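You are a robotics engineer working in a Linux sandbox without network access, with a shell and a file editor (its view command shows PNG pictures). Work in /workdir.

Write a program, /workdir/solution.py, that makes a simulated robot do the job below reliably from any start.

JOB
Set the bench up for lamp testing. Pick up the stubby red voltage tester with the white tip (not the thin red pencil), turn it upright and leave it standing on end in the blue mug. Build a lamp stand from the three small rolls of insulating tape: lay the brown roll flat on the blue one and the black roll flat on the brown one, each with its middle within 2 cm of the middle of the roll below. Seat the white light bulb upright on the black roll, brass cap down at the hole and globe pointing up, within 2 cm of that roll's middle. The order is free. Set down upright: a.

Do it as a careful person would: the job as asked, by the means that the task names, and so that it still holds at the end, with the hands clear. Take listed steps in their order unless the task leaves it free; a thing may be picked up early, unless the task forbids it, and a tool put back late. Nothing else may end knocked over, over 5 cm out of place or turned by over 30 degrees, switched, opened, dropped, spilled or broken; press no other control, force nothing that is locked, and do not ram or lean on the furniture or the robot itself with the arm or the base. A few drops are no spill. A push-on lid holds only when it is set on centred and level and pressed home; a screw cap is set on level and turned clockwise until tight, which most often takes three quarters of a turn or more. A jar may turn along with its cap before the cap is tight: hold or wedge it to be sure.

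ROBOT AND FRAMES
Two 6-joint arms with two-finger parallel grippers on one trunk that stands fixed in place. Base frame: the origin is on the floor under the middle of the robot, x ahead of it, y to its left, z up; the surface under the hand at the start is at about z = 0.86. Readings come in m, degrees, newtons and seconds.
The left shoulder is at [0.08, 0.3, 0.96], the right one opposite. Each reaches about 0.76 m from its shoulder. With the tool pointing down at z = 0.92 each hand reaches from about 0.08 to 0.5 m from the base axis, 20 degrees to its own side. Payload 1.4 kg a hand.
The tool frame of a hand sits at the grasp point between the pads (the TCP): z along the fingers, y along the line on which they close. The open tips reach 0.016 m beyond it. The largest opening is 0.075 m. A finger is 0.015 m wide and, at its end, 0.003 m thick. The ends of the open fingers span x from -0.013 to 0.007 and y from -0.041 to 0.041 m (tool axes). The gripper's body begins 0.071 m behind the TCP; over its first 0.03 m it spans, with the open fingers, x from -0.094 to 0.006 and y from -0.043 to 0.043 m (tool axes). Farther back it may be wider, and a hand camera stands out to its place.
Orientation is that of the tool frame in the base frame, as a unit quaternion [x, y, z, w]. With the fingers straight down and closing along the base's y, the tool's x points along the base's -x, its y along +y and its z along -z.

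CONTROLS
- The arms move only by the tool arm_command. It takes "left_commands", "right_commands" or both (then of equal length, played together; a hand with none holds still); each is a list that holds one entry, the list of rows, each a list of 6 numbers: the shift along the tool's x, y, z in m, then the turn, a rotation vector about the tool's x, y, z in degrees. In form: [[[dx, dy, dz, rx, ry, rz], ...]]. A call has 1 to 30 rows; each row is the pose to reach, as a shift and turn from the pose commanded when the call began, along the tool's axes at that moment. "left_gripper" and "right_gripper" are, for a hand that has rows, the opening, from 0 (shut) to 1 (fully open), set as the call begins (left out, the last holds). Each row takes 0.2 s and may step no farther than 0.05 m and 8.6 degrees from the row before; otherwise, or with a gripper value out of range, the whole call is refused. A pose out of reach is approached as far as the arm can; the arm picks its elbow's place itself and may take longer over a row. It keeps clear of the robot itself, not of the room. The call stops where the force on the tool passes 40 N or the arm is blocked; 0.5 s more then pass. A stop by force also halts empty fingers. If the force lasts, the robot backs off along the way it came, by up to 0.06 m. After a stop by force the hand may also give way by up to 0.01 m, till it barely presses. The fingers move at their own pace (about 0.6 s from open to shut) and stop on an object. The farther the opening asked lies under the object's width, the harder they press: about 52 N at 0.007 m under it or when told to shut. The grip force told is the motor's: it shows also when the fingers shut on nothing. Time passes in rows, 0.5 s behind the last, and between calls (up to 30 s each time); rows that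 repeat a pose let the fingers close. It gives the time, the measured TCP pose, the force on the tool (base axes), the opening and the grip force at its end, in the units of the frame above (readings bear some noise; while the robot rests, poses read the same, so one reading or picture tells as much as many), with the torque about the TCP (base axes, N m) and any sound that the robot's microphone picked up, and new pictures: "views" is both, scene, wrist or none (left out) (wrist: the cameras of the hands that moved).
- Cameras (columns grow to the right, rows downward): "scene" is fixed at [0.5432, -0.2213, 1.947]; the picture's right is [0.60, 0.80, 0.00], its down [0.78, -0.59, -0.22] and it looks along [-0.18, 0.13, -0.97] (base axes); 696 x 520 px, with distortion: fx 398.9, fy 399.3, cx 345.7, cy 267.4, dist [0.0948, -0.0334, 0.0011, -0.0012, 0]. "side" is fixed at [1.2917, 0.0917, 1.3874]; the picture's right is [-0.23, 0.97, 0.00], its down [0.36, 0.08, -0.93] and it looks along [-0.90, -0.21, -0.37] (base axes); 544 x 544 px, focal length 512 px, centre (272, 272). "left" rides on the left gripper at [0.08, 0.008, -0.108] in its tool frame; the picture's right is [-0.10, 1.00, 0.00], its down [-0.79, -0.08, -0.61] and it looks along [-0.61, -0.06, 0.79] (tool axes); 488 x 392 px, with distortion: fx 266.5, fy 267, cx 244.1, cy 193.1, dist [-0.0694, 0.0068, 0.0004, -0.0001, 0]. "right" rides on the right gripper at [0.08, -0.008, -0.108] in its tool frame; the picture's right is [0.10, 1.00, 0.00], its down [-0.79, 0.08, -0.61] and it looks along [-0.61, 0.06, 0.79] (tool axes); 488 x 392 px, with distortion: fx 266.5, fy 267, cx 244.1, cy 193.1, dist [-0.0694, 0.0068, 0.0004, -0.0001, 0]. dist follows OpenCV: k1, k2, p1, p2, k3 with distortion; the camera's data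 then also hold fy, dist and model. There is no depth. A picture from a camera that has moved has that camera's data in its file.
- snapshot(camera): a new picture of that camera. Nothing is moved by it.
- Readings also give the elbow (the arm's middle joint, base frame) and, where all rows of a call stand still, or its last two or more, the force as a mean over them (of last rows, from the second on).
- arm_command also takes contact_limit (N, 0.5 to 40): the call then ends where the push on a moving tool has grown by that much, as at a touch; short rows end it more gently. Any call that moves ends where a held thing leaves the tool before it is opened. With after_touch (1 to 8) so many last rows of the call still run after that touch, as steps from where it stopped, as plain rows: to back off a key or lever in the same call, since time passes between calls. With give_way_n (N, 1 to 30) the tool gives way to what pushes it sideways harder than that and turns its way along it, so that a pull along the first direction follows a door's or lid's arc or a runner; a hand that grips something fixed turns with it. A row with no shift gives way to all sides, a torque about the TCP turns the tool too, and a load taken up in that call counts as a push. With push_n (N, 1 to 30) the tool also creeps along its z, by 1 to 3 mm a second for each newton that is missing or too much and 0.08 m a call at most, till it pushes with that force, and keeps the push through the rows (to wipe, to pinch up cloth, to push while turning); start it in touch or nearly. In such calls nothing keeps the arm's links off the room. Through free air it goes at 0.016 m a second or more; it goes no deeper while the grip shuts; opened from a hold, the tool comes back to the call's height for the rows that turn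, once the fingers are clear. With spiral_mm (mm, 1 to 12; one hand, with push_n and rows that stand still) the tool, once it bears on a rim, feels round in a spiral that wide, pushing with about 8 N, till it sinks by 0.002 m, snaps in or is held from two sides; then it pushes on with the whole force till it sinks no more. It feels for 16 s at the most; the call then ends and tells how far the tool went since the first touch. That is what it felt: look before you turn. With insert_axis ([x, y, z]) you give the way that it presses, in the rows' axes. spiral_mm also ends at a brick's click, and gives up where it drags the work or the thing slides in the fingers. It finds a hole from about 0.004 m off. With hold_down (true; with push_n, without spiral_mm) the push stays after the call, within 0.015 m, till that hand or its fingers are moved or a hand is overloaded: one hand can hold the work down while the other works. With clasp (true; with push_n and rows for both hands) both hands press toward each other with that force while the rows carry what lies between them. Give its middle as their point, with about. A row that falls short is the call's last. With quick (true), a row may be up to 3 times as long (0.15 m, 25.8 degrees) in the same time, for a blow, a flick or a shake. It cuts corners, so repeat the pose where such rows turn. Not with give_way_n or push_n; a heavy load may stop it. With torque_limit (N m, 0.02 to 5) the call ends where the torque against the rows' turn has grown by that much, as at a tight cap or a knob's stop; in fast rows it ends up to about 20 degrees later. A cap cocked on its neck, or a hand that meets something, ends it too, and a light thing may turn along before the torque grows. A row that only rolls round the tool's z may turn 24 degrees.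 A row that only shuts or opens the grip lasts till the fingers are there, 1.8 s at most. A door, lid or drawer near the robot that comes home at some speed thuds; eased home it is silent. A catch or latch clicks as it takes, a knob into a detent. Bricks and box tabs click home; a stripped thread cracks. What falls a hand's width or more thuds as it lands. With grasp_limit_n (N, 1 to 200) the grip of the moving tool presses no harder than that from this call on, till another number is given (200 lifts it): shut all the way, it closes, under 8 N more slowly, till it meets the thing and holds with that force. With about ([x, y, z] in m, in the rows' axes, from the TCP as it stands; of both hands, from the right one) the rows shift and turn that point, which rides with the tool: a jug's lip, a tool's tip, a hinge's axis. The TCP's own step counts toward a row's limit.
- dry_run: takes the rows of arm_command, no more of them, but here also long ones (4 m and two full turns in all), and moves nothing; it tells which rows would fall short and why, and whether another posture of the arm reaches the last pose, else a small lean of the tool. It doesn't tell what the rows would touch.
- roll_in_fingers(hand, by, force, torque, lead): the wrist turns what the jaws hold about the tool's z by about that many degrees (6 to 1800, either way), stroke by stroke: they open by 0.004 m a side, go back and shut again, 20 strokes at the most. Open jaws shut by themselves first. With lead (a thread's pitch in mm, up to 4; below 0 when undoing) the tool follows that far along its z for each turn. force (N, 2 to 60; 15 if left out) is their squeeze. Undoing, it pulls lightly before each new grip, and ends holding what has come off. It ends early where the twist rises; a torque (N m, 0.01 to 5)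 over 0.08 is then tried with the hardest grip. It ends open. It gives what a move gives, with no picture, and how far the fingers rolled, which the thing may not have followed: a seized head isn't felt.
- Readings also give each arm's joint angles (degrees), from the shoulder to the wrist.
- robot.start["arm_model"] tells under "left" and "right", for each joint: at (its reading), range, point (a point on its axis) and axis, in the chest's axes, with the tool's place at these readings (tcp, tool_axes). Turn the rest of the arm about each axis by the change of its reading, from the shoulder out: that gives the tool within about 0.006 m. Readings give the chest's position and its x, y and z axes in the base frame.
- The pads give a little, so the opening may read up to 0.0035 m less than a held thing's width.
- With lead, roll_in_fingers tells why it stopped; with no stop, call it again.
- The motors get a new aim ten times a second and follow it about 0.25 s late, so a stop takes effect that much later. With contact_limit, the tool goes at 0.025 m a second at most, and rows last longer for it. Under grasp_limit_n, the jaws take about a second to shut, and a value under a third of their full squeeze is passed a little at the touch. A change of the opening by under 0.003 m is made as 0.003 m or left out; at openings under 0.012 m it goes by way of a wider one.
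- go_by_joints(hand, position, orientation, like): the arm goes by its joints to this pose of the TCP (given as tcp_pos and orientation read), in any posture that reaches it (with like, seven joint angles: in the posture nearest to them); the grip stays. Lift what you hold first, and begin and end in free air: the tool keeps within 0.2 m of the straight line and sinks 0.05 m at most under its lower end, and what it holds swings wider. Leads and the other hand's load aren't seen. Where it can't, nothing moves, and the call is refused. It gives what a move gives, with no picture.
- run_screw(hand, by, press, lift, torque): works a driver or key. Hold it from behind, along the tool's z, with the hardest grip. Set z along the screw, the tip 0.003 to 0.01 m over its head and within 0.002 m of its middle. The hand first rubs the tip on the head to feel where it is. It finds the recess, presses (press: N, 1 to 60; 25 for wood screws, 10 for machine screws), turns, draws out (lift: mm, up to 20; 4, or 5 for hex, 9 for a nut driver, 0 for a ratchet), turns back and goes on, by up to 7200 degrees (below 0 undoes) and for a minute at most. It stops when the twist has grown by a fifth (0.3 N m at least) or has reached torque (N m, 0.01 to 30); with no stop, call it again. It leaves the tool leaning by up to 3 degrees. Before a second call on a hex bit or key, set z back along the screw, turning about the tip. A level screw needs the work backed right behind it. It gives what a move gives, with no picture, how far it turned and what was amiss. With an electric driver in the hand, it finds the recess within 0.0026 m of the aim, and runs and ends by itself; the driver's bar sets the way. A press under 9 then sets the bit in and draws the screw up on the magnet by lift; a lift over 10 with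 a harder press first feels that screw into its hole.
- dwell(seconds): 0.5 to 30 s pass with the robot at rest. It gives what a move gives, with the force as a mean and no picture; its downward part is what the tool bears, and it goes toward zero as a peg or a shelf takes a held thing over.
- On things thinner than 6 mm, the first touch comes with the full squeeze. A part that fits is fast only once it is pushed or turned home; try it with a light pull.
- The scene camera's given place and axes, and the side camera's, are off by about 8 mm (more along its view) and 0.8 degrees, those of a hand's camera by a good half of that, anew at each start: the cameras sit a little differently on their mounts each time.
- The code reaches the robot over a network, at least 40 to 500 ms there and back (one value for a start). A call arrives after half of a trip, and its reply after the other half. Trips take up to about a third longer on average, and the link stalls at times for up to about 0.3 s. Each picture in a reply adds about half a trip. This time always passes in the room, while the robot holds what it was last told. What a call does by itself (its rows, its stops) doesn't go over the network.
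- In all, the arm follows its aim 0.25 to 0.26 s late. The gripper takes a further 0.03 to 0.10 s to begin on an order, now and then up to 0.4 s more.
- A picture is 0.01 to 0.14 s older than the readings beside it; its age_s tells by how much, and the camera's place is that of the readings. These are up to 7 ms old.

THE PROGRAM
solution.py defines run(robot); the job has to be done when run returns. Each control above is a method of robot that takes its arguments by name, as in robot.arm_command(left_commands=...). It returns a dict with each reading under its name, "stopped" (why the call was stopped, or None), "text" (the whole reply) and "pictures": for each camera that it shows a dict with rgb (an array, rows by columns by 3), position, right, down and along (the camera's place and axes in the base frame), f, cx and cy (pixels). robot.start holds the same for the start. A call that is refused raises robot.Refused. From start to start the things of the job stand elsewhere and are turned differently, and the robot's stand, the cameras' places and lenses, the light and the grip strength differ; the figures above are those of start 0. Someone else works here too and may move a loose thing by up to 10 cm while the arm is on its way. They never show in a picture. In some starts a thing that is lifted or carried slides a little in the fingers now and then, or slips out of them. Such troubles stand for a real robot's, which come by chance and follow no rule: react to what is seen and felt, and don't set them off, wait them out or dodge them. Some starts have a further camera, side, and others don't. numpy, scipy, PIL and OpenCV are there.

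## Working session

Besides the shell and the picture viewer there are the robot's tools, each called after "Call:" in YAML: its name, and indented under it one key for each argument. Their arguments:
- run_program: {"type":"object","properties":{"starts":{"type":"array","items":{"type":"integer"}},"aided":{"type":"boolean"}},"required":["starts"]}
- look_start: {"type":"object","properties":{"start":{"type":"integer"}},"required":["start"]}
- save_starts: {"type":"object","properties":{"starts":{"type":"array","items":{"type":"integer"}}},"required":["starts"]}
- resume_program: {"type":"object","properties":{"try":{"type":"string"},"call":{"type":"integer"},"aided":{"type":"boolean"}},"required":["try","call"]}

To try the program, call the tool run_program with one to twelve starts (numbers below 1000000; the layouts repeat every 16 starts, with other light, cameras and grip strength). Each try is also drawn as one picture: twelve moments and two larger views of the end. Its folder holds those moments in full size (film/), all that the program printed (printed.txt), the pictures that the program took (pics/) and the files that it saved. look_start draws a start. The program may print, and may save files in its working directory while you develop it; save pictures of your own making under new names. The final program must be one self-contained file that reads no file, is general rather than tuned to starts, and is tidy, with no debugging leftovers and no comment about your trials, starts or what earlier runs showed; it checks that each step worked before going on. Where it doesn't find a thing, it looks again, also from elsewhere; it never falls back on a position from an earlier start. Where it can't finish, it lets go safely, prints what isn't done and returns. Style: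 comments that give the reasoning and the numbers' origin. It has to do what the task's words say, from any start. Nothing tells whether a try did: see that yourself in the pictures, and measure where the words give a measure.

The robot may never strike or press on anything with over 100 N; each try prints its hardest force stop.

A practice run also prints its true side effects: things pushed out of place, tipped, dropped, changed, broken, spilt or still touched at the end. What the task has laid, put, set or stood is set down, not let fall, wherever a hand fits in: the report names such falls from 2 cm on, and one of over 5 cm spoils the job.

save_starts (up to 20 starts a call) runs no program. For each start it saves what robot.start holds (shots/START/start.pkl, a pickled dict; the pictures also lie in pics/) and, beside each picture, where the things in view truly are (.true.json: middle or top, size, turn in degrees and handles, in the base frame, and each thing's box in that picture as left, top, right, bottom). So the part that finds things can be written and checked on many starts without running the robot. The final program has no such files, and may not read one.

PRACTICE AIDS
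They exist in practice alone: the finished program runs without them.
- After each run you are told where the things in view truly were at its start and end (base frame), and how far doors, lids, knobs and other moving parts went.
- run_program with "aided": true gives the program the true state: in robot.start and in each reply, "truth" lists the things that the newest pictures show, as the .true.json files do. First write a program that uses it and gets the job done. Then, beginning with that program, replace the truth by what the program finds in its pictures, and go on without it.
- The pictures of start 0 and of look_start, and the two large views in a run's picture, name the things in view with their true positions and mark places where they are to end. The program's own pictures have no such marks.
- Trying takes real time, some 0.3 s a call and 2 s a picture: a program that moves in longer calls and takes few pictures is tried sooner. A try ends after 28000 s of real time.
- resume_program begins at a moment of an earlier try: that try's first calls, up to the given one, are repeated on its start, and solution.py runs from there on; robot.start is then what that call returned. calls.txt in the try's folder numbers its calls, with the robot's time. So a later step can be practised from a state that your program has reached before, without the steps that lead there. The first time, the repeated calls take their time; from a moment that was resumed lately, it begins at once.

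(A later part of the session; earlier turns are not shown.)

```bash
cd /workdir; ls runs | tail -30; wc -l dev/p*.py; grep -av "settle\|travel" runs/021_start204/log.txt | grep -a "mug\|TROUBLE\|TRUTH" | cut -c1-220 | head -100
```

```text
018_start110
018_start112
018_start126
018_start128
018_start146
018_start162
019_start1600
019_start1617
019_start1634
019_start1651
019_start1668
019_start1685
019_start1702
019_start1719
019_start1736
019_start1753
019_start1770
019_start1787
020_start1702
020_start1770
021_start1702
021_start1770
021_start201
021_start202
021_start203
021_start204
021_start205
021_start206
021_start207
021_start210
   179 dev/p1_geom.py
   440 dev/p2_see.py
   206 dev/p3_hand.py
   303 dev/p4_bench.py
   299 dev/p5_plan.py
   366 dev/p6_job.py
    41 dev/probe1.py
    28 dev/probe2.py
    18 dev/probe3.py
    28 dev/probe4.py
  1908 total
[0 0]       TRUTH voltage [0.475, 0.277, 0.87] yaw -30.0 tilt 0 [0.86, 0.88]
[0 0]       TRUTH mug [0.487, 0.092, 0.907] yaw -112.0 tilt 0 [0.86, 0.955]
[0 0]       TRUTH roll of [0.543, -0.241, 0.869] yaw 12.0 tilt 0 [0.86, 0.879]
[0 0]       TRUTH roll of [0.637, -0.137, 0.869] yaw -116.0 tilt 0 [0.86, 0.879]
[0 0]       TRUTH roll of [0.487, -0.076, 0.869] yaw -172.0 tilt 0 [0.86, 0.879]
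[0 0]       TRUTH lamp ma [0.747, -0.325, 0.906] yaw 35.0 tilt 0 [0.86, 0.953]
[5 12] survey None ['blu', 'bro', 'bla', 'mug', 'bul', 'tes']  WIDE-blu:0.97 WIDE-bro:0.98 WIDE-bla:0.95 WIDE-mug:0.86 WIDE-bul:0.92 WIDE-tes:0.79 blu[ 633.1 -125.3  860. ] bro[ 538.6 -227.7  860. ] bla[484.3 -63.2 860. 
[7 26] survey 0.14 ['blu', 'bro', 'bla', 'mug', 'bul']  blu:0.97 bro:0.98 bla:0.93 gla:0.83 whi:0.92 red:0.00 WIDE-tes:0.00
[8 27] look tester moved 0.4 at [411.4 328.4 870. ] rel [ 51.8 -40.3 110.1] shift [-1.4 11.8 -1.9] twist [-0.5 -1.8  0.3] scores  tes:0.84 mug:0.62
[11 34] look tester moved 0.2 at [411.8 328.9 870. ] rel [70.1 -2.3 38.1] shift [-1.1 14.5 -1.3] twist [-0.9 -1.9 -0.2] scores  tes:0.61 mug:0.22
[13 36] look tester moved 0.1 at [411.8 328.7 870. ] rel [72.3  0.5 38. ] shift [-1.4 14.3 -1.5] twist [-0.8 -2.  -0.1] scores  tes:0.65 mug:0.22
[16 40] look tester moved 0.3 at [411.9 328.6 870. ] rel [85.7 -0.1 24.4] shift [-1.5 14.8 -0.9] twist [-0.7 -2.  -0.2] scores  tes:0.64 mug:0.51
[18 42] look tester moved 0.1 at [411.9 328.7 870. ] rel [102.    0.1  10.2] shift [-1.4 14.8 -1. ] twist [-0.6 -2.1 -0.2] scores  tes:0.60 mug:0.28
[20 47]       TRUTH voltage [0.475, 0.273, 0.87] yaw -32.0 tilt 0 [0.86, 0.88]
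[21 48] TROUBLE the tester slipped out of the fingers
[25 57] survey None ['blu', 'bro', 'bla', 'mug', 'bul', 'tes']  blu:0.97 bro:0.98 bla:0.93 gla:0.83 whi:0.92 red:0.79 blu[ 633.1 -125.3  860. ] bro[ 538.6 -227.7  860. ] bla[484.3 -63.2 860. ] mug[491.3 120.5 860. ] bul[
[27 65] survey 0.14 ['blu', 'bro', 'bla', 'mug', 'bul']  blu:0.97 bro:0.97 bla:0.94 gla:0.87 whi:0.92 red:0.00 WIDE-tes:0.00
[28 66] look tester moved 0.5 at [412.8 329.3 870. ] rel [ 51.  -26.8 111.8] shift [-1.9 16.4 -1.9] twist [-0.7 -2.  -0. ] scores  tes:0.83 mug:0.64
[31 73] look tester moved 0.3 at [413.  329.5 870. ] rel [71.7 -2.4 38.5] shift [-1.3 18.1 -1.7] twist [-0.6 -2.2 -0.1] scores  tes:0.61 mug:0.07
[34 76] look tester moved 0.1 at [413.  329.3 870. ] rel [72.4  0.8 34.7] shift [-1.3 18.3 -1.8] twist [-0.5 -2.2 -0.1] scores  tes:0.66 mug:0.00
[38 82] look tester moved 0.6 at [412.7 329.2 870. ] rel [86.5  1.2 24.6] shift [-1.6 17.2 -1. ] twist [-0.5 -2.1  0.2] scores  tes:0.66 mug:0.51
[40 84] look tester moved 0.7 at [413.2 329.3 870. ] rel [100.5  -2.1  10.8] shift [-1.6 18.4 -0.7] twist [-0.5 -2.1 -0.3] scores  tes:0.56 mug:0.29
[43 87] look tester moved 0.0 at [413.2 329.3 870. ] rel [102.9  -0.4   8.5] shift [-1.6 18.4 -1.2] twist [-0.5 -2.1 -0.3] scores  tes:0.61 mug:0.29
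[45 91]       TRUTH voltage [0.474, 0.273, 0.891] yaw -32.0 tilt 2 [0.878, 0.904]
[47 92] survey 0.14 ['blu', 'bro', 'bla', 'mug', 'bul']  blu:0.96 bro:0.98 bla:0.94 gla:0.84 whi:0.92
[48 98]       TRUTH voltage [0.5, 0.101, 1.053] yaw -20.0 tilt 82 [0.977, 1.129]
[49 99] look mug moved None at [491.3 120.5 860. ] rel [223.9   2.7  25.1] shift [-5.7 18.2  6.4] twist [-0.5 -2.1 -0.3] scores  mug:0.00 WIDE-mug:0.00
[50 99] survey 0.14 ['blu', 'bro', 'bla', 'bul']  blu:0.96 bro:0.97 bla:0.94 gla:0.44 WIDE-mug:0.00 whi:0.92
[52 102] look mug moved None at [491.3 120.5 860. ] rel [223.6   2.8  25. ] shift [-5.7 18.2  6.4] twist [-0.5 -2.1 -0.3] scores  mug:0.00 WIDE-mug:0.00
[53 102] survey 0.14 ['blu', 'bro', 'bla', 'bul']  blu:0.96 bro:0.98 bla:0.94 gla:0.45 WIDE-mug:0.00 whi:0.92
[55 105] look mug moved None at [491.3 120.5 860. ] rel [223.2   3.2  25. ] shift [-5.7 18.2  6.4] twist [-0.5 -2.1 -0.3] scores  mug:0.00 WIDE-mug:0.00
[56 105] survey 0.14 ['blu', 'bro', 'bla', 'bul']  blu:0.97 bro:0.98 bla:0.94 gla:0.46 WIDE-mug:0.17 whi:0.92
[58 108]       TRUTH voltage [0.5, 0.101, 1.05] yaw -20.0 tilt 82 [0.975, 1.126]
[58 108] look mug moved None at [491.3 120.5 860. ] rel [222.9   3.2  25. ] shift [-5.7 18.2  6.4] twist [-0.5 -2.1 -0.3] scores  mug:0.00 WIDE-mug:0.00
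[59 108] survey 0.14 ['blu', 'bro', 'bla', 'bul']  blu:0.97 bro:0.98 bla:0.93 gla:0.42 WIDE-mug:0.00 whi:0.92
[59 108] TROUBLE the mug is not found, or keeps moving
[60 110]       TRUTH voltage [0.497, 0.101, 1.062] yaw -18.0 tilt 81 [0.986, 1.138]
[61 115]       TRUTH voltage [0.474, 0.269, 0.889] yaw -32.0 tilt 3 [0.875, 0.903]
[62 116]       TRUTH voltage [0.475, 0.27, 0.881] yaw -32.0 tilt 1 [0.87, 0.892]
[64 119]       TRUTH voltage [0.474, 0.271, 0.87] yaw -32.0 tilt 0 [0.86, 0.88]
[68 129] survey None ['blu', 'bro', 'bla', 'mug', 'bul', 'tes']  blu:0.97 bro:0.98 bla:0.94 gla:0.87 whi:0.92 red:0.79 blu[ 633.1 -125.3  860. ] bro[ 538.6 -227.7  860. ] bla[484.3 -63.2 860. ] mug[491.3 120.5 860. ] bul
[71 138] survey 0.14 ['blu', 'bro', 'bla', 'mug', 'bul']  blu:0.96 bro:0.98 bla:0.94 gla:0.82 whi:0.92 red:0.48 WIDE-tes:0.00
[72 144] look tester moved 0.3 at [411.6 328.2 870. ] rel [ 34.9 -14.7 147. ] shift [-1.1 18.1 -3.4] twist [-1.3 -2.   0.4] scores  tes:0.82 mug:0.49
[75 150] look tester moved 0.2 at [411.5 328.  870. ] rel [71.5 -1.1 40.8] shift [-0.8 19.1 -1.4] twist [-0.8 -2.1  0.4] scores  tes:0.66 mug:0.08
[78 155] look tester moved 0.1 at [411.5 328.  870. ] rel [87.   0.2 24.3] shift [-0.7 19.2 -0.7] twist [-0.7 -2.1  0.4] scores  tes:0.66 mug:0.47
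[80 158] look tester moved 0.3 at [411.7 328.  870. ] rel [100.3  -0.2  10.3] shift [-0.8 19.7 -0.7] twist [-0.6 -2.1  0.2] scores  tes:0.63 mug:0.34
[82 161]       TRUTH voltage [0.471, 0.27, 0.896] yaw -32.0 tilt 3 [0.883, 0.909]
[84 162] survey 0.14 ['blu', 'bro', 'bla', 'mug', 'bul']  blu:0.96 bro:0.98 bla:0.94 gla:0.83 whi:0.92
[86 169] look mug moved None at [491.3 120.5 860. ] rel [224.7   0.4  26.1] shift [-5.  19.5  6.8] twist [-0.6 -2.1  0.2] scores  mug:0.00 WIDE-mug:0.00
[87 169] survey 0.14 ['blu', 'bro', 'bla', 'bul']  blu:0.97 bro:0.97 bla:0.94 gla:0.43 WIDE-mug:0.19 whi:0.92
[89 172] look mug moved None at [491.3 120.5 860. ] rel [224.2   0.5  26.4] shift [-5.  19.5  6.8] twist [-0.6 -2.1  0.2] scores  mug:0.00 WIDE-mug:0.00
[90 172] survey 0.14 ['blu', 'bro', 'bla', 'bul']  blu:0.96 bro:0.98 bla:0.93 gla:0.43 WIDE-mug:0.19 whi:0.92
[92 175] look mug moved None at [491.3 120.5 860. ] rel [223.7   0.9  26.5] shift [-5.  19.5  6.8] twist [-0.6 -2.1  0.2] scores  mug:0.00 WIDE-mug:0.00
[93 175] survey 0.14 ['blu', 'bro', 'bla', 'bul']  blu:0.97 bro:0.98 bla:0.93 gla:0.45 WIDE-mug:0.17 whi:0.92
[95 178] look mug moved None at [491.3 120.5 860. ] rel [223.4   1.   26.7] shift [-5.  19.5  6.8] twist [-0.6 -2.1  0.2] scores  mug:0.00 WIDE-mug:0.00
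[96 178] survey 0.14 ['blu', 'bro', 'bla', 'bul']  blu:0.96 bro:0.98 bla:0.94 gla:0.47 WIDE-mug:0.00 whi:0.92
[96 178] TROUBLE the mug is not found, or keeps moving
[98 185]       TRUTH voltage [0.472, 0.269, 0.885] yaw -32.0 tilt 9 [0.863, 0.907]
[99 186]       TRUTH voltage [0.471, 0.269, 0.878] yaw -32.0 tilt 6 [0.86, 0.896]
[100 188]       TRUTH voltage [0.469, 0.27, 0.873] yaw -32.0 tilt 2 [0.86, 0.885]
[105 199] survey None ['blu', 'bro', 'bla', 'mug', 'bul', 'tes']  blu:0.97 bro:0.98 bla:0.94 gla:0.81 whi:0.92 red:0.78 blu[ 633.1 -125.3  860. ] bro[ 538.6 -227.7  860. ] bla[484.3 -63.2 860. ] mug[491.3 120.5 860. ] bu
[108 208] survey 0.14 ['blu', 'bro', 'bla', 'mug', 'bul']  blu:0.96 bro:0.98 bla:0.93 gla:0.84 whi:0.92 red:0.00 WIDE-tes:0.00
[109 210] look tester moved 0.2 at [408.9 328.2 870. ] rel [ 56.2 -24.3 110.2] shift [ 1.1 19.  -2.5] twist [-1.2 -2.2  0.6] scores  tes:0.81 mug:0.51
[112 216] look tester moved 0.3 at [408.7 328.  870. ] rel [72.  -1.7 39.6] shift [ 2.1 20.3 -1.7] twist [-0.8 -2.2  0.6] scores  tes:0.63 mug:0.00
[115 221] look tester moved 0.1 at [408.7 327.7 870. ] rel [86.1  0.7 24.9] shift [ 1.9 20.4 -0.6] twist [-0.7 -2.1  0.7] scores  tes:0.67 mug:0.34
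[117 224] look tester moved 0.2 at [409.  327.9 870. ] rel [99.5  0.4 10.7] shift [ 2.  20.8 -0.7] twist [-0.7 -2.1  0.5] scores  tes:0.61 mug:0.38
[119 227]       TRUTH voltage [0.467, 0.27, 0.896] yaw -32.0 tilt 3 [0.883, 0.91]
[120 228]       TRUTH voltage [0.467, 0.269, 0.896] yaw -32.0 tilt 3 [0.883, 0.91]
[121 228] survey 0.14 ['blu', 'bro', 'bla', 'mug', 'bul']  blu:0.96 bro:0.98 bla:0.94 gla:0.83 whi:0.92
[122 232]       TRUTH voltage [0.474, 0.185, 1.027] yaw -13.0 tilt 52 [0.961, 1.093]
[123 233] look mug moved None at [491.3 120.5 860. ] rel [145.8 -81.9 132.4] shift [ 0.6 20.2  4.6] twist [-0.7 -2.1  0.5] scores  mug:0.41 WIDE-mug:0.00
[124 233] survey 0.14 ['blu', 'bro', 'bla', 'mug', 'bul']  blu:0.97 bro:0.97 bla:0.94 gla:0.83 whi:0.92
[125 236]       TRUTH voltage [0.496, 0.099, 1.053] yaw -25.0 tilt 82 [0.978, 1.129]
[127 239]       TRUTH voltage [0.498, 0.097, 1.047] yaw -27.0 tilt 82 [0.971, 1.123]
[129 240] survey 0.14 ['blu', 'bro', 'bla', 'bul']  blu:0.96 bro:0.97 bla:0.94 gla:0.46 WIDE-mug:0.00 whi:0.92
[131 245]       TRUTH voltage [0.499, 0.097, 0.952] yaw -29.0 tilt 82 [0.876, 1.028]
[132 246] look mug moved 0.0 at [491.3 120.5 860. ] rel [126.2   0.4  12.6] shift [-2.1 20.6  6.6] twist [-0.7 -2.1  0.5] scores  mug:0.43
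[133 247]       TRUTH voltage [0.501, 0.096, 0.943] yaw -29.0 tilt 82 [0.867, 1.019]
[134 249]       TRUTH voltage [0.506, 0.094, 0.943] yaw -30.0 tilt 85 [0.867, 1.019]
[135 250]       TRUTH voltage [0.507, 0.093, 0.943] yaw -30.0 tilt 85 [0.867, 1.018]
[137 253]       TRUTH voltage [0.497, 0.098, 0.943] yaw -30.0 tilt 82 [0.867, 1.019]
[140 257]       TRUTH voltage [0.477, 0.106, 0.942] yaw 162.0 tilt 107 [0.867, 1.016]
[144 267] survey None ['blu', 'bro', 'bla', 'mug', 'bul', 'tes']  blu:0.97 bro:0.98 bla:0.93 gla:0.86 whi:0.92 blu[ 633.1 -125.3  860. ] bro[ 538.6 -227.7  860. ] bla[484.3 -63.2 860. ] mug[491.3 120.5 860. ] bul[ 740.2 
[146 274] survey 0.14 ['blu', 'bro', 'bla', 'mug', 'bul']  blu:0.96 bro:0.89 bla:0.94 gla:0.86 whi:0.92
[153 284] look brown roll moved 0.3 at [ 538.7 -228.4  860. ] rel [ 3.8  0.5 36.9] shift [-7.3 10.3 -2.4] twist [-0.2  0.9  2.1] scores  bro:0.90 blu:0.81 bla:0.00 mug:0.00 bul:0.00
[155 286] look brown roll moved 0.2 at [ 538.8 -228.3  860. ] rel [ 7.1  1.1 16.8] shift [-7.3 10.1 -2.9] twist [-0.3  1.   2.2] scores  bro:0.84 blu:0.76 bla:0.00 mug:0.00 bul:0.00
[156 288]       TRUTH roll of [0.543, -0.242, 0.87] yaw 12.0 tilt 0 [0.86, 0.879]
[157 289]       TRUTH roll of [0.543, -0.241, 0.895] yaw 12.0 tilt 1 [0.885, 0.905]
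[159 290] survey 0.14 ['blu', 'bla', 'mug', 'bul']  blu:0.96 bla:0.94 gla:0.85 whi:0.92
[160 295]       TRUTH roll of [0.624, -0.102, 0.907] yaw 28.0 tilt 2 [0.896, 0.918]
[161 296] look blue roll moved 0.3 at [ 633. -125.  860.] rel [ 34.5 -37.2  45.8] shift [-5.2  7.9 -4.1] twist [-0.3  0.9  2.2] scores  blu:0.89 bla:0.00 mug:0.00 bul:0.00
[162 298]       TRUTH roll of [0.634, -0.135, 0.902] yaw 25.0 tilt 1 [0.892, 0.912]
[164 300] look blue roll moved 0.9 at [ 633.3 -125.8  860. ] rel [29.1 -2.6 43.3] shift [-6.1 10.3 -4.8] twist [-0.4  0.3  2.3] scores  blu:0.74 bla:0.00 mug:0.00 bul:0.00
[165 301]       TRUTH roll of [0.635, -0.136, 0.899] yaw 25.0 tilt 1 [0.889, 0.909]
[166 302]       TRUTH roll of [0.635, -0.139, 0.899] yaw 24.0 tilt 1 [0.888, 0.909]
[167 303]       TRUTH roll of [0.635, -0.139, 0.898] yaw 24.0 tilt 1 [0.888, 0.908]
[168 305]       TRUTH roll of [0.637, -0.138, 0.889] yaw 24.0 tilt 1 [0.879, 0.899]
[174 316] survey 0.14 ['bro', 'bla', 'mug', 'bul']  bro:0.78 bla:0.93 gla:0.86 whi:0.92
[175 317] look black roll moved 0.2 at [484.5 -63.3 860. ] rel [ 28.2   2.6 164.2] shift [-4.3  8.7 -3.9] twist [-0.3  0.5  2.6] scores  bla:0.97 bro:0.83 mug:0.80
[179 323] look black roll moved 0.2 at [484.4 -63.1 860. ] rel [ 6.4  2.  54.7] shift [-3.6  7.7 -3.6] twist [-0.4  0.8  2.7] scores  bla:0.68 bro:0.61 mug:0.78
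```

```bash
cd /workdir; cat dev/p4_bench.py
```

```text
# ----------------------------------------------------------------------------- the bench

ROLLS = ("blue roll", "brown roll", "black roll")
# A 4 cm grid over all of the bench that the arms reach.
WORK_AREA = list(itertools.product(np.arange(0.3, 0.87, 0.04), np.arange(-0.58, 0.59, 0.04)))
# A thing in full view scores 0.6 to 1, its look-alikes no more than 0.35. Where it is expected,
# half hidden by fingers or against a cluttered room, a score of 0.3 confirms it.
SURE, SEEN, CONFIRMED = 0.6, 0.45, 0.3
NEARBY = 0.14        # someone may move a thing by 10 cm; the rest is one step of the grid


def is_upright(pose):
    return pose.R[2, 2] > 0.7


def rest_poses(name, places, z, fallen, spins=(0, 90, 180, 270), step=12):
    """The ways in which a thing may rest at these places: as it belongs, or fallen over too."""
    shape, poses = SHAPES[name], []
    for x, y in places:
        if name != "tester":
            poses.append(standing(x, y, z))
        if name == "tester" or (fallen and shape.lying):
            poses += [lying(shape, x, y, head, spin) for head in range(0, 360, step)
                      for spin in (spins if name == "tester" and fallen else (0,))]
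    return poses


def fit_slack(pose, metres, height, degrees):
    """How far a fit may stray: a lying thing may also have any heading."""
    turns = [degrees, degrees, 0.01] if is_upright(pose) else np.where(abs(pose.R[2]) > 0.7, 10, degrees)
    return [metres, metres, height, *turns]


class Bench:
    """Where the things are, and the looks that keep this up to date."""

    def __init__(self, robot, hands):
        self.robot, self.hands = robot, hands
        self.things = {}
        self.scene, self.bare = None, None      # the last picture of the whole bench, and its bare wood
        self.handled = set()                    # things that may have fallen, and so may lie in any way

    # ------------------------------------------------------------------ what follows from the poses

    def loose(self):
        """The things that rest in the open: not held, not under another and not in the mug."""
        held = [hand.load for hand in self.hands]
        return [name for name in self.things if name not in held and not self.above(name)
                and not (name == "tester" and is_upright(self.things[name]))]

    def above(self, name):
        """The things that rest on a roll."""
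        base, held = self.things[name], [hand.load for hand in self.hands]
        return [other for other, pose in self.things.items() if name in ROLLS and other not in held
                and apart(pose.p, base.p) < 0.045 and pose.p[2] > base.p[2] + 0.6 * ROLL_H]

    def below(self, name):
        """The rolls that a thing rests on, from the top down."""
        rolls = [roll for roll in ROLLS if roll in self.things and name in self.above(roll)]
        return sorted(rolls, key=lambda roll: -self.things[roll].p[2])

    def at_rest(self, name, pose):
        """The pose in which a thing found about here would rest: level, on the bench or a roll."""
        shape, centre = SHAPES[name], middle(SHAPES[name], pose)
        if not is_upright(pose):
            spin = -90 * round(heading(pose.R[2]) / 90) if name == "tester" else 0
            return lying(shape, *centre[:2], heading(pose.R[:, 2]), spin)
        higher = self.above(name) if name in self.things and apart(self.things[name].p, centre) < 0.02 else []
        tops = [self.things[other].p[2] + ROLL_H for other in ROLLS if other != name and other in self.things
                and other not in higher and apart(self.things[other].p, centre) < ROLL_R
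                and all(hand.load != other for hand in self.hands)]
        return Pose([*centre[:2], max(tops, default=TABLE)], about(2, heading(pose.R[:, 0])))

    def balls(self, but=()):
        """Balls that fill the things which stand on the bench, to keep clear of."""
        held = [hand.load for hand in self.hands]
        balls = [[[0.0, 0.0, 0.0, 0.0]]]       # never empty
        balls += [placed(SHAPES[name].balls, pose) for name, pose in self.things.items()
                  if name not in but and name not in held]
        if "tester" in self.things and "tester" not in held and is_upright(self.things["tester"]):
            balls.append(placed(ring(0.025, 0.125, 0.03, 6), self.things["mug"]))     # it may lean any way
        return np.vstack(balls)

    def is_bare(self, points):
        """Whether the scene camera last saw bare wood at all these points of the bench."""
        at = self.scene.pixels(self.scene.project(points))
        return self.bare[at].min() > 0.4

    # ------------------------------------------------------------------ the scene camera

    def survey(self, reach=None):
        """Finds the things in the scene picture: all of them anywhere, with the arms parked, or the
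        loose ones within `reach`. One that is not seen keeps its place. Returns those seen."""
        picture = Picture(self.robot.snapshot(camera="scene")["pictures"]["scene"])
        for hand in self.hands:
            for ball in hand.balls(hand.pose):
                picture.block(drum((ball[3] + 0.02, 0.0))[::4] + ball[:3])
        seen = []
        for name in self.loose() if reach else SHAPES:
            if name == "tester" and not reach and self.red_in_mug(picture):
                self.things[name] = self.things["mug"].shifted(MUG_FLOOR * UP)
            elif pose := self.locate(picture, name, reach):
                self.update(picture, name, pose)
            elif reach and self.is_gone(picture, name):
                raise Trouble(f"the {name} has been moved")
            else:
                continue
            seen.append(name)
        if not reach:
            self.scene, self.bare = picture, cv2.medianBlur(picture.colours["wood"], 5) * picture.clear
        return seen

    def locate(self, picture, name, reach):
        """A thing's pose in the scene picture, or None. It may merely be hidden, so it is taken to
        be elsewhere only if its noted place is bare, or if the find is a sure one."""
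        known, shape = self.things.get(name), SHAPES[name]
        pose, score, gone = None, 0.0, True
        if known and not (name == "tester" and is_upright(known)):
            pose, score = search(picture, shape, [known], 0.01, fit_slack(known, 0.02, 0.001, 0.1), known)
            gone = self.is_gone(picture, name)
        if score < SURE:
            places = [place for place in WORK_AREA if not reach or apart(place, middle(shape, known)) < reach]
            other, better = self.find(picture, name, places, TABLE, 0.021, 0.001, 0.1)
            if better > max(score + 0.1, SEEN if gone else SURE):
                return other
        return pose if score > (SURE if reach else SEEN) else None

    def update(self, picture, name, pose):
        """The scene camera has the last word on a thing that it sees over 1 cm from its noted place.
        The hands may have aligned themselves by that place, so their doubt grows, most along the miss."""
        sight_line = picture.pose.p - middle(SHAPES[name], pose)
        rise = self.at_rest(name, pose).p[2] - pose.p[2]      # if it turns out to rest on a roll, or not
        pose = self.at_rest(name, pose.shifted(sight_line * rise / sight_line[2]))
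        known, ends = self.things.get(name), along_axis(0.0, SHAPES[name].height)
        if known is None or np.linalg.norm(known.apply(ends) - pose.apply(ends), axis=1).max() > 0.01:
            self.things[name] = self.turned_to_handle(picture, pose) if name == "mug" else pose
            miss = np.r_[(pose.p - (known or pose).p)[:2], np.zeros(4)]
            for hand in self.hands:
                hand.doubt = hand.doubt + np.diag([0.008, 0.008, 0, 0, 0, 0]) ** 2 + np.outer(miss, miss) / 9

    def is_gone(self, picture, name):
        """Whether the picture shows bare wood over most of a thing's noted place."""
        at = picture.pixels(picture.project(self.things[name].apply(SHAPES[name].balls[:, :3])))
        return (picture.colours["wood"] * picture.clear)[at].mean() > 0.6

    def find(self, picture, name, places, z, span, height, degrees):
        """The best fit of a thing resting near any of these places. Nothing is known of it but its
        looks, so nearly all of it has to be in view."""
        guesses = rest_poses(name, places, z, name in self.handled)
        groups = [[pose for pose in guesses if is_upright(pose) == up] for up in (True, False)]
        return max((search(picture, SHAPES[name], group, span, fit_slack(group[0], 0.02, height, degrees), in_view=0.8)
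                    for group in groups if group), key=lambda result: result[1], default=(None, 0.0))

    @staticmethod
    def turned_to_handle(picture, mug):
        """The handle is the blue that sticks out of the mug's outline."""
        body = cv2.convexHull(picture.project(mug.apply(SHAPES["mug"].corners())).astype(np.float32))

        def evidence(pose):
            uv = picture.project(pose.apply(HANDLE))
            outside = np.array([cv2.pointPolygonTest(body, tuple(p), True) < -1.5 for p in uv.tolist()])
            at = picture.pixels(uv)
            return (outside * picture.clear[at] * (picture.colours["glazed"][at] - 0.4)).sum()

        return max([mug] + [Pose(mug.p, about(2, head)) for head in range(0, 360, 6)], key=evidence)

    def red_in_mug(self, picture):
        """Whether the tester's red shows in the mug's mouth. Even its bare end would fill 5 % of it."""
        if "mug" not in self.things:
            return False
        x, y = np.meshgrid(*[np.arange(-MUG_R, MUG_R, 0.002)] * 2)
        mouth = np.c_[x.ravel(), y.ravel(), np.full(x.size, MUG_H)][np.hypot(x, y).ravel() < 0.9 * MUG_R]
        return picture.colours["red"][picture.pixels(picture.project(self.things["mug"].apply(mouth)))].mean() > 0.01

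    # ------------------------------------------------------------------ the hands' cameras

    def view(self, hand, name=None, without=()):
        """The hand's last picture, less what hides the named thing: the load, things that are
        clearly nearer to the camera, and those listed."""
        picture, poses = hand.picture(), dict(self.things)
        if hand.load:
            poses[hand.load] = hand.pose @ hand.hold
        away = {other: np.linalg.norm(middle(SHAPES[other], pose) - picture.pose.p) for other, pose in poses.items()}
        for other, pose in poses.items():
            nearer = away[other] < away.get(name, 0.0) - 0.04 and not (other == "tester" and is_upright(pose))
            if other != name and (other == hand.load or nearer or other in without):
                for corners, _ in SHAPES[other].parts:
                    picture.block(pose.apply(corners))
        return picture

    def check_hold(self, hand):
        """Measures how the held thing sits in the fingers: it settles as they shut, and may slide
        along them or swing between the pads. Where the picture does not tell, the last hold stays."""
        picture, shape = self.view(hand, hand.load), SHAPES[hand.load]
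        tool, pad = hand.pose, Pose(PAD)
        guesses = [tool @ pad @ Pose([0, 0, d], about(1, degrees)) @ pad.inverse() @ hand.hold
                   for d in (0.0, -0.007, 0.007) for degrees in (0, -10, 10, -20, 20)]
        slack = [0.008] * 3 + [6, 6, 2 if shape.details else 0.01]
        pose, score = search(picture, shape, guesses, 0.012, slack, tool @ hand.hold)
        # Against a cluttered room a fit that is not sure has to beat the last hold by half.
        if score < np.clip(1.5 * match(picture, shape, tool @ hand.hold, 0.3)[0], CONFIRMED, SURE):
            return
        hold = tool.inverse() @ pose
        slide = (hold @ hand.hold.inverse()).apply(PAD) - PAD
        if abs(slide[1]) < 0.004 and np.linalg.norm(slide) < 0.02:      # not into a pad, nor past its 2 cm
            hand.hold = hold

    def sight(self, hand, picture, name, leeway=0.0):
        """Fits a thing near where it should be: within three deviations of the hand's alignment."""
        known = self.things[name]
        influence = hand.influence(middle(SHAPES[name], known))
        deviations = np.sqrt((influence @ hand.doubt @ influence.T).diagonal())
        error, twist = np.clip(leeway + deviations[:3].max(), 0.005, 0.014), deviations[3:5].max()
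        guesses = [known.shifted(d * error * picture.pose.R[:, 2]) for d in (0.0, -0.8, 0.8, -1.6, 1.6)]
        slack = fit_slack(known, 1.6 * error, 1.6 * error, 1.2 + math.degrees(twist))
        return search(picture, SHAPES[name], guesses, 3 * error, slack, known)

    def look_at(self, hand, name, around=False):
        """Looks for a thing in the hand's last picture, where it should be or also all around that,
        aligns the hand by it and by the others in view, and notes where it is. Returns how far it
        lies from where it was thought to be, or None if it is not seen."""
        picture, shape, known = self.view(hand, name), SHAPES[name], self.things[name]
        pose, score = self.sight(hand, picture, name)
        if around and score < SURE:
            steps = np.arange(-0.12, 0.121, 0.03)       # someone may have moved it by 10 cm
            places = [middle(shape, known)[:2] + (x, y) for x in steps for y in steps]
            other, better = self.find(picture, name, places, known.p[2], 0.018, 0.02, 6.0)
            pose, score = (other, better) if better > max(score + 0.15, SURE) else (pose, score)
        if score < CONFIRMED:
            return None
        if score < SEEN:       # too poor a view to measure anything by
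            return 0.0 if np.linalg.norm(middle(shape, pose) - middle(shape, known)) < 0.012 else None
        sightings = {}
        for other in self.loose():
            if other != name and np.linalg.norm(self.things[other].p - picture.pose.p) < 0.4:
                sightings[other] = self.sight(hand, picture, other)
        before = hand.pose
        self.align(hand, {name: pose, **{other: seen for other, (seen, score) in sightings.items() if score > 0.7}})
        self.accept(hand, name, hand.pose @ before.inverse() @ pose)
        return apart(middle(shape, known), middle(shape, self.things[name]))

    def inspect(self, hand, pile):
        """Measures in one picture how the things of a pile, named from the top down, lie to each
        other. The lowest one that is seen keeps its noted place."""
        noted, seen = dict(self.things), []
        for name in pile:
            pose, score = self.sight(hand, self.view(hand, name, seen), name, leeway=0.0 if seen else 0.004)
            if score < (SEEN if len(seen) > 1 else CONFIRMED):
                break
            self.things[name] = pose
            seen.append(name)
        if not seen:
            raise Trouble(f"the {pile[0]} is not where it was set down")
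        shift = (noted[seen[-1]].p - self.things[seen[-1]].p) * (len(seen) > 1)
        for name in seen[1:]:
            self.things[name] = Pose([*(self.things[name].p + shift)[:2], noted[name].p[2]])
        hand.correct(shift)
        self.accept(hand, pile[0], self.things[pile[0]].shifted(shift))

    def scan(self, hand, name):
        """Searches all of the bench that the hand's camera shows."""
        if name in self.things and self.look_at(hand, name) is not None:
            return True
        pose, score = self.find(self.view(hand), name, WORK_AREA, TABLE, 0.024, 0.015, 4.0)
        if score > SURE:
            self.things[name] = self.at_rest(name, pose)
        return score > SURE

    def align(self, hand, sightings):
        """Kalman update of the hand's error: the things that it sees should be level, at their
        height and at their known places. A miss of over three deviations means that the thing
        itself has changed, and does not count. A fit is good to about 2 mm and 2 % of its distance."""
        step = np.zeros(6)
        for name, pose in sightings.items():
            shape, known = SHAPES[name], self.things[name]
            centre = middle(shape, pose)
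            miss, distance = middle(shape, known) - centre, np.linalg.norm(centre - hand.pose.p)
            moves, turns = np.split(hand.influence(centre), 2)
            tilt = np.cross(pose.R @ self.at_rest(name, pose).R.T @ UP, UP)
            measures = [(turns[:2], tilt[:2], math.radians(shape.tilt_error + 5 * distance))]
            if is_upright(known) == is_upright(pose):
                measures += [(moves[axes], miss[axes], 0.002 + 0.02 * distance) for axes in (slice(2, 3), slice(2))]
            for rows, value, error in measures:
                surprise = value - rows @ step
                weight = np.linalg.inv(rows @ hand.doubt @ rows.T + error ** 2 * np.eye(len(rows)))
                if surprise @ weight @ surprise < 3.2 ** 2:
                    gain = hand.doubt @ rows.T @ weight
                    step, hand.doubt = step + gain @ surprise, hand.doubt - gain @ rows @ hand.doubt
        hand.error = hand.error + step

    def accept(self, hand, name, pose):
        """Notes a thing's pose. If it is nearly at rest, it is; the height left over is the hand's error.
        A roll that does not lie flat is propped on another, and so leans by 16 degrees at least."""
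        shape, rest = SHAPES[name], self.at_rest(name, pose)
        rise = middle(shape, rest)[2] - middle(shape, pose)[2]
        if abs(rise) < 0.012 and angle_between(pose.R[:, 2], rest.R[:, 2]) < (12 if name in ROLLS else 6):
            hand.correct(rise * UP)
            pose = rest
        if name == "mug":
            pose = Pose(pose.p, self.things[name].R)
        self.things[name] = pose
```

```bash
cd /workdir; cat dev/p6_job.py
```

```text
# ----------------------------------------------------------------------------- the job

STEPS = {"tester": "stand the voltage tester in the mug", "brown roll": "lay the brown roll on the blue one",
         "black roll": "lay the black roll on the brown one", "bulb": "seat the bulb on the black roll"}
CENTRED = 0.012      # the job allows 2 cm; the rest is left for errors of measurement
TRIES = 8            # for each step


class Job:
    """Does the steps with the two hands, and begins one again when it goes wrong."""

    def __init__(self, robot):
        self.hands = [Hand(robot, "right"), Hand(robot, "left")]
        self.bench = Bench(robot, self.hands)
        self.planner = Planner(self.bench)
        self.taken = None          # when the load was taken: its pose, the tool's, and the hand's error

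    # ------------------------------------------------------------------ getting about

    def travel(self, hand, goal):
        """Goes a clear way to the goal, at 9 cm a second with a load and half as fast again without."""
        points = self.planner.way(hand, goal)
        if np.linalg.norm(goal.p - hand.pose.p) > 0.1:
            hand.lag = np.zeros(3)       # it held only for the posture that is left
        hand.move(*points, step=0.018 if hand.load else 0.027)

    def park(self, but=None):
        for hand in self.hands:
            if hand is not but and np.linalg.norm(hand.pose.p - hand.parking.p) > 0.05:
                self.travel(hand, hand.parking)

    def overview(self):
        """Parks both arms and finds the things anew; with the hands' cameras, if one is missing."""
        self.park()
        for _ in range(2):
            seen = self.bench.survey()
            missing = [name for name in SHAPES if name not in seen
                       and (name not in self.bench.things or not self.bench.above(name))]
            if not missing:
                return
        for hand, head, (out, tilt) in itertools.product(self.hands, (-25, 0, 25), ((0.38, 10), (0.5, 35))):
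            if missing:
                self.park(but=hand)
                self.travel(hand, hand.within_reach(hand.arm.from_polar([head, out, TABLE + 0.23, tilt, 0, 0])))
                hand.shoot()
                missing = [name for name in missing if not self.bench.scan(hand, name)]
        self.park()
        for name in missing:
            self.bench.things.pop(name, None)

    def begin(self):
        """The hands start low among the things: straight up first, then back and aside."""
        for hand in self.hands:
            lifted = hand.pose.shifted(0.07 * UP)
            drawn_in = hand.arm.from_polar([hand.arm.head_to(lifted.p), *hand.arm.polar(hand.parking)[1:]])
            hand.move(lifted, drawn_in, hand.parking)
            hand.shoot()

    # ------------------------------------------------------------------ taking

    def advance(self, name):
        """Moves the thing toward its goal, or first moves aside what is in the way of that."""
        bench, planner = self.bench, self.planner
        on_top = set(bench.above(name) + bench.above(BASES[name])) - {name}
        plan = None if on_top else planner.plan(name, self.hands)
        if on_top:
            plan = planner.plan(max(on_top, key=lambda other: bench.things[other].p[2]), self.hands, aside=True)
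        elif name != "bulb" and "bulb" in bench.things and not self.is_done("bulb") and planner.is_crowded(name, plan):
            plan = planner.plan("bulb", self.hands, aside=True) or plan
        if plan is None:
            raise Trouble("the arms find no way to do it")
        self.transfer(plan.hand, plan.name, plan.grasp, aside=plan.name != name)

    def transfer(self, hand, name, grasp, aside):
        """Takes the thing and sets it down: at its goal, aside, or where a better grip can be had."""
        self.park(but=hand)
        with self.noting_failure(name, grasp):
            self.find_with(hand, name, grasp)
            plan = self.planner.plan(name, [hand], aside)
            if plan is None:
                raise Trouble(f"the {name} is out of the {hand.name} hand's reach")
        with self.noting_failure(name, plan.grasp):
            self.close_in(hand, name, plan.grasp)
        self.take(hand, name)
        if plan.stop is None:
            self.deliver(hand, name)
        else:
            self.lay_down(hand, plan.stop)

    @contextlib.contextmanager
    def noting_failure(self, name, grasp):
        """A grip that fails is avoided from then on. That costs nothing if the thing was merely moved."""
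        tool = self.bench.things[name] @ grasp
        try:
            yield
        except Trouble:
            self.planner.failed.append(tool)
            raise

    def find_with(self, hand, name, grasp):
        """Brings the hand near, still above the mug and the bulb, and looks with both cameras
        whether anything was moved while it was on its way."""
        if hand.width < OPEN - 0.002:
            hand.grip(OPEN)
        entry = entry_pose(name, self.bench.things[name] @ grasp)
        self.travel(hand, self.planner.viewpoint(hand, entry, [name], margin=0.02, floor=SAFE_HEIGHT))
        self.bench.survey(NEARBY)
        hand.shoot()
        if self.bench.look_at(hand, name, around=True) is None:
            raise Trouble(f"the {name} is not where it was")

    def close_in(self, hand, name, grasp):
        """Brings the open fingers round the thing, 2 cm at a time and looking after every move:
        so short a push would not knock over anything that has just been put in their way."""
        stages = round(GRIPS[name].entry / 0.02)
        for left in range(stages, -1, -1):
            if not self.step_toward(hand, name, grasp, left / stages):
                raise Trouble(f"the fingers do not get round the {name}")
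            if abs(hand.width - opening_for(name, grasp)) > 0.003:
                hand.grip(opening_for(name, grasp))

    def step_toward(self, hand, name, grasp, share):
        """Moves and looks till the hand is seen to have this share of its entry left."""
        bench = self.bench
        goal = entry_pose(name, bench.things[name] @ grasp, share)
        if share == 1 and np.linalg.norm(goal.p - hand.pose.p) > 0.02:
            self.travel(hand, goal)
        for look in range(5):
            hand.settle(goal, height=(-0.005, 0.008) if share else (-0.002, 0.002))
            if np.linalg.norm(goal.p - hand.pose.p) > 0.012:
                return False             # something holds the hand back
            hand.shoot()
            moved = bench.look_at(hand, name)
            if moved is None and share < 1 and not bench.is_gone(bench.view(hand, name), name):
                moved = 0.0              # the fingers hide too much of it
            if moved is None or moved > 0.015:
                raise Trouble(f"the {name} has moved")
            goal = entry_pose(name, bench.things[name] @ grasp, share)
            # Along the jaws a roll leaves only 4 mm. Friction may never allow the very spot, so
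            # each further look asks for half a millimetre less.
            miss, grace = (hand.pose.inverse() @ goal).p, 0.0005 * look
            if abs(miss[1]) < 0.002 + grace and np.linalg.norm(miss) < (0.012 if share else 0.0035 + grace):
                return True
        return False

    def take(self, hand, name):
        """Grips and lifts the thing, checks by the opening that it is held, and looks how. The
        opening may read 3.5 mm under the thing's width; twice that means a miss."""
        grip, pose = GRIPS[name], self.bench.things[name]
        self.bench.handled.add(name)
        hand.grip(0.0, grasp_limit_n=grip.force)
        if abs(hand.width - grip.width) > 0.007:
            raise Trouble(f"the fingers shut to {1000 * hand.width:.0f} mm, which is not the {name}")
        hold = hand.pose.inverse() @ pose
        axis = unit(hold.R[:, 2] * [1, 0, 1])       # the pads centre and square it
        squared, creep = swing_onto(hold.R[:, 2], axis), grip.creep(angle_between(hold.R[:, 2], axis))
        hold = Pose(squared @ hold.p * [1, 0, 1] - creep * axis, squared @ hold.R)
        if grip.flat:                               # and turn a flat side of it to each pad
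            hold = hold @ Pose(np.zeros(3), about(2, (heading(hold.R[1]) + 45) % 90 - 45))
        hand.load, hand.hold, self.taken = name, hold, (pose, hand.pose, hand.error)
        hand.move(hand.within_reach(hand.pose.shifted(0.03 * UP)), step=0.01)
        hand.shoot()
        self.bench.check_hold(hand)
        self.bench.survey(NEARBY)

    # ------------------------------------------------------------------ setting down

    def placing(self, hand, stop=None):
        """The tool's poses for setting the load down, for the last 2 cm above that, and for
        hovering. The tester passes the mug's rim with its switch in the middle of the mouth."""
        tool = self.planner.placing(hand, hand.load, hand.hold, stop, least_slack=2)[1]
        if tool is None:
            raise Trouble(f"the {hand.load} cannot be set down as it is held")
        over = tool
        if hand.load == "tester" and stop is None:
            over = tool.shifted((self.bench.things["mug"].p - (tool @ hand.hold).apply(TESTER_BULK)) * [1, 1, 0])
        return tool, over.shifted(0.02 * UP), hand.within_reach(over.shifted(hover_height(hand.load, stop)))

    def deliver(self, hand, name):
        """Carries the thing to its goal, sets it down there and checks the result."""
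        if not any(self.bring_over(hand, BASES[name]) for _ in range(4)):
            raise Trouble(f"the {BASES[name]} is not found, or keeps moving")
        self.set_down(hand, self.placing(hand)[0], leeway=0.04 if name == "tester" else 0.012)
        if name == "tester":
            self.overview()
        else:
            pile = [name] + self.bench.below(name)
            self.travel(hand, self.planner.viewpoint(hand, hand.pose, pile))
            hand.shoot()
            self.bench.inspect(hand, pile)

    def bring_over(self, hand, base):
        """Brings the load to 2 cm above its goal. False if the goal turns out to be elsewhere."""
        bench = self.bench
        self.travel(hand, self.planner.viewpoint(hand, self.placing(hand)[2], [base], margin=0.005))
        hand.shoot()
        bench.check_hold(hand)
        if not self.is_in_place(hand, base, around=True):
            return False
        if base in BASES and not self.is_done(base):
            raise Trouble(f"the {base} is off its place")
        place, hover = bench.things[base].p, self.placing(hand)[2]
        self.travel(hand, hover)
        hand.settle(hover, height=(-0.008, 0.008), tries=2)
        hand.shoot()
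        bench.check_hold(hand)
        if base == "mug":
            # Over the rim only the scene camera sees the mug; the hand's does so again further down.
            bench.survey(NEARBY)
            if apart(place, bench.things[base].p) > 0.01:
                return False
            _, inside, hover = self.placing(hand)
            hand.settle(hover, height=(-0.008, 0.008), tries=2)
            hand.settle(inside, height=(-0.008, 0.008), tries=2)
            hand.shoot()
        if self.is_in_place(hand, base):
            return True
        hand.move(hover, step=0.01)
        return False

    def is_in_place(self, hand, name, around=False):
        """Whether a goal is where it was noted. If neither camera sees it, it is taken to be
        hidden by the load only at the last look, and only if no bare wood shows in its stead."""
        bench, place = self.bench, self.bench.things[name].p
        if bench.look_at(hand, name, around) is None and name not in bench.survey(NEARBY):
            return not around and not bench.is_gone(bench.view(hand, name), name)
        return apart(place, bench.things[name].p) < 0.015

    def lay_down(self, hand, stop):
        """Sets the load down on the bench, to be taken again later."""
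        self.travel(hand, self.placing(hand, stop)[2])
        hand.shoot()
        self.bench.check_hold(hand)
        self.set_down(hand, self.placing(hand, stop)[0], leeway=0.015)

    def set_down(self, hand, tool, leeway):
        """Lets go only if the load bears within `leeway` of the goal's height: less than any thing
        or rim that it could have landed on would raise it."""
        if self.lower(hand, tool) > leeway:
            raise Trouble(f"something is in the way of the {hand.load}")
        self.release(hand)

    @staticmethod
    def lower(hand, tool):
        """Lowers the load till it bears, and returns how far above the goal that is. The arm is so
        soft (about 0.4 N a millimetre) that aiming 3 to 7 mm too deep presses with 1 to 3 N.
        A load that has drifted on the way down is lifted once more and aimed off by that much."""
        hand.settle(tool.shifted(0.01 * UP), height=(-0.006, 1.0), tries=2)
        for again in (True, False):
            hand.move(tool.shifted(-0.003 * UP), step=0.004)
            if hand.pose.p[2] > tool.p[2] + 0.001:
                hand.move(tool.shifted(-0.007 * UP), step=0.004)
            drift = hand.pose.p - tool.p
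            if not again or math.hypot(*drift[:2]) < 0.005 or drift[2] > 0.008:
                return drift[2]
            hand.move(tool.shifted(0.015 * UP), step=0.004)
            hand.lag = hand.lag - drift * [1, 1, 0]
            hand.move(tool.shifted(0.01 * UP), step=0.004)

    def release(self, hand):
        """Opens the fingers and backs out the way they would come in."""
        name, tool = hand.load, hand.pose
        self.bench.things[name], hand.load = self.bench.at_rest(name, tool @ hand.hold), None
        hand.grip(min(OPEN, hand.width + 0.025))
        hand.move(entry_pose(name, tool).shifted(0.005 * UP), step=0.008)

    # ------------------------------------------------------------------ when something goes wrong

    def put_back(self, hand):
        """Sets the load down where it was taken: as it lay, or else with the tool as it was."""
        name, (origin, taken_at, error) = hand.load, self.taken
        corners, mug = SHAPES[name].corners(), self.bench.things["mug"]
        bottom = (hand.pose @ hand.hold).apply(corners)[:, 2].min()
        in_mug = apart((hand.pose @ hand.hold).p, mug.p) < MUG_R
        rise = max(0.02, TABLE + MUG_H + 0.03 - bottom if in_mug else 0.0)
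        hand.move(hand.within_reach(hand.pose.shifted(rise * UP)), step=0.01)
        hand.error = error
        sunk = origin.apply(corners)[:, 2].min() - (taken_at @ hand.hold).apply(corners)[:, 2].min()
        tool = self.planner.placing(hand, name, hand.hold, origin, least_slack=2)[1] or taken_at.shifted(sunk * UP)
        self.travel(hand, hand.within_reach(tool.shifted(0.02 * UP)))
        self.lower(hand, tool)
        self.release(hand)

    @staticmethod
    def back_out(hand):
        """Opens the fingers and draws them back and up, clear of whatever is between them."""
        hand.grip(OPEN)
        hand.move(hand.within_reach(hand.pose.shifted(0.025 * UP - 0.04 * hand.pose.R[:, 2])), step=0.01)

    def clear_up(self):
        """Empties the hands, draws their fingers clear and looks at the whole bench again."""
        for _ in range(4):
            try:
                for hand in self.hands:
                    if hand.load:
                        self.put_back(hand)
                    elif hand.width < OPEN - 0.002 or self.planner.room(hand, hand.pose, self.bench.balls()) < 0.01:
                        self.back_out(hand)
                return self.overview()
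            except Trouble as trouble:
                print(f"While clearing up: {trouble}.")
        raise Trouble("the hands cannot be brought clear")

    def let_go(self):
        """The last resort: what is still held is lowered till it bears, and let go. Friction swamps
        so light a touch in the force reading; it shows in the hand staying 12 mm behind its goal."""
        for hand in self.hands:
            if hand.load:
                hand.load, goal = None, hand.pose
                with contextlib.suppress(Trouble):
                    while hand.pose.p[2] < goal.p[2] + 0.012 and goal.p[2] > TABLE - 0.02:
                        goal = goal.shifted(-0.008 * UP)
                        hand.move(goal, step=0.004)
                with contextlib.suppress(Trouble):
                    self.back_out(hand)

    # ------------------------------------------------------------------ the whole

    def is_done(self, name):
        """Whether a step holds, by where the things were last seen."""
        things = self.bench.things
        if name not in things or BASES[name] not in things:
            return False
        pose, base = things[name], things[BASES[name]]
        if name == "tester":
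            return is_upright(pose) and apart(pose.p, base.p) < MUG_R
        return (apart(pose.p, base.p) < CENTRED and abs(pose.p[2] - base.p[2] - ROLL_H) < 0.006
                and angle_between(pose.R[:, 2], UP) < 6)

    def next_step(self, tries):
        """The tester comes first, so that no hand works beside the finished lamp stand."""
        things = self.bench.things
        for name, base in BASES.items():
            ready = name in things and base in things and (base not in BASES or self.is_done(base))
            if ready and not self.is_done(name) and tries[name] < TRIES:
                return name
        return None

    def work(self):
        """Does one step after the other, till a look at the whole bench shows none left."""
        tries = dict.fromkeys(STEPS, 0)
        with contextlib.suppress(Trouble):
            self.begin()
        while True:
            self.clear_up()
            if self.next_step(tries) is None:
                return
            try:
                while name := self.next_step(tries):
                    tries[name] += 1
                    self.advance(name)
            except Trouble as trouble:
                print(f"While trying to {STEPS[name]}: {trouble}.")


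def run(robot):
    job = Job(robot)
    try:
        job.work()
    except Exception as error:         # whatever it was, nothing may be left hanging in the fingers
        print(f"Giving up: {error}.")
        job.let_go()
    undone = [text for name, text in STEPS.items() if not job.is_done(name)]
    print("Not done: " + "; ".join(undone) + "." if undone else "The bench is set up for lamp testing.")
```

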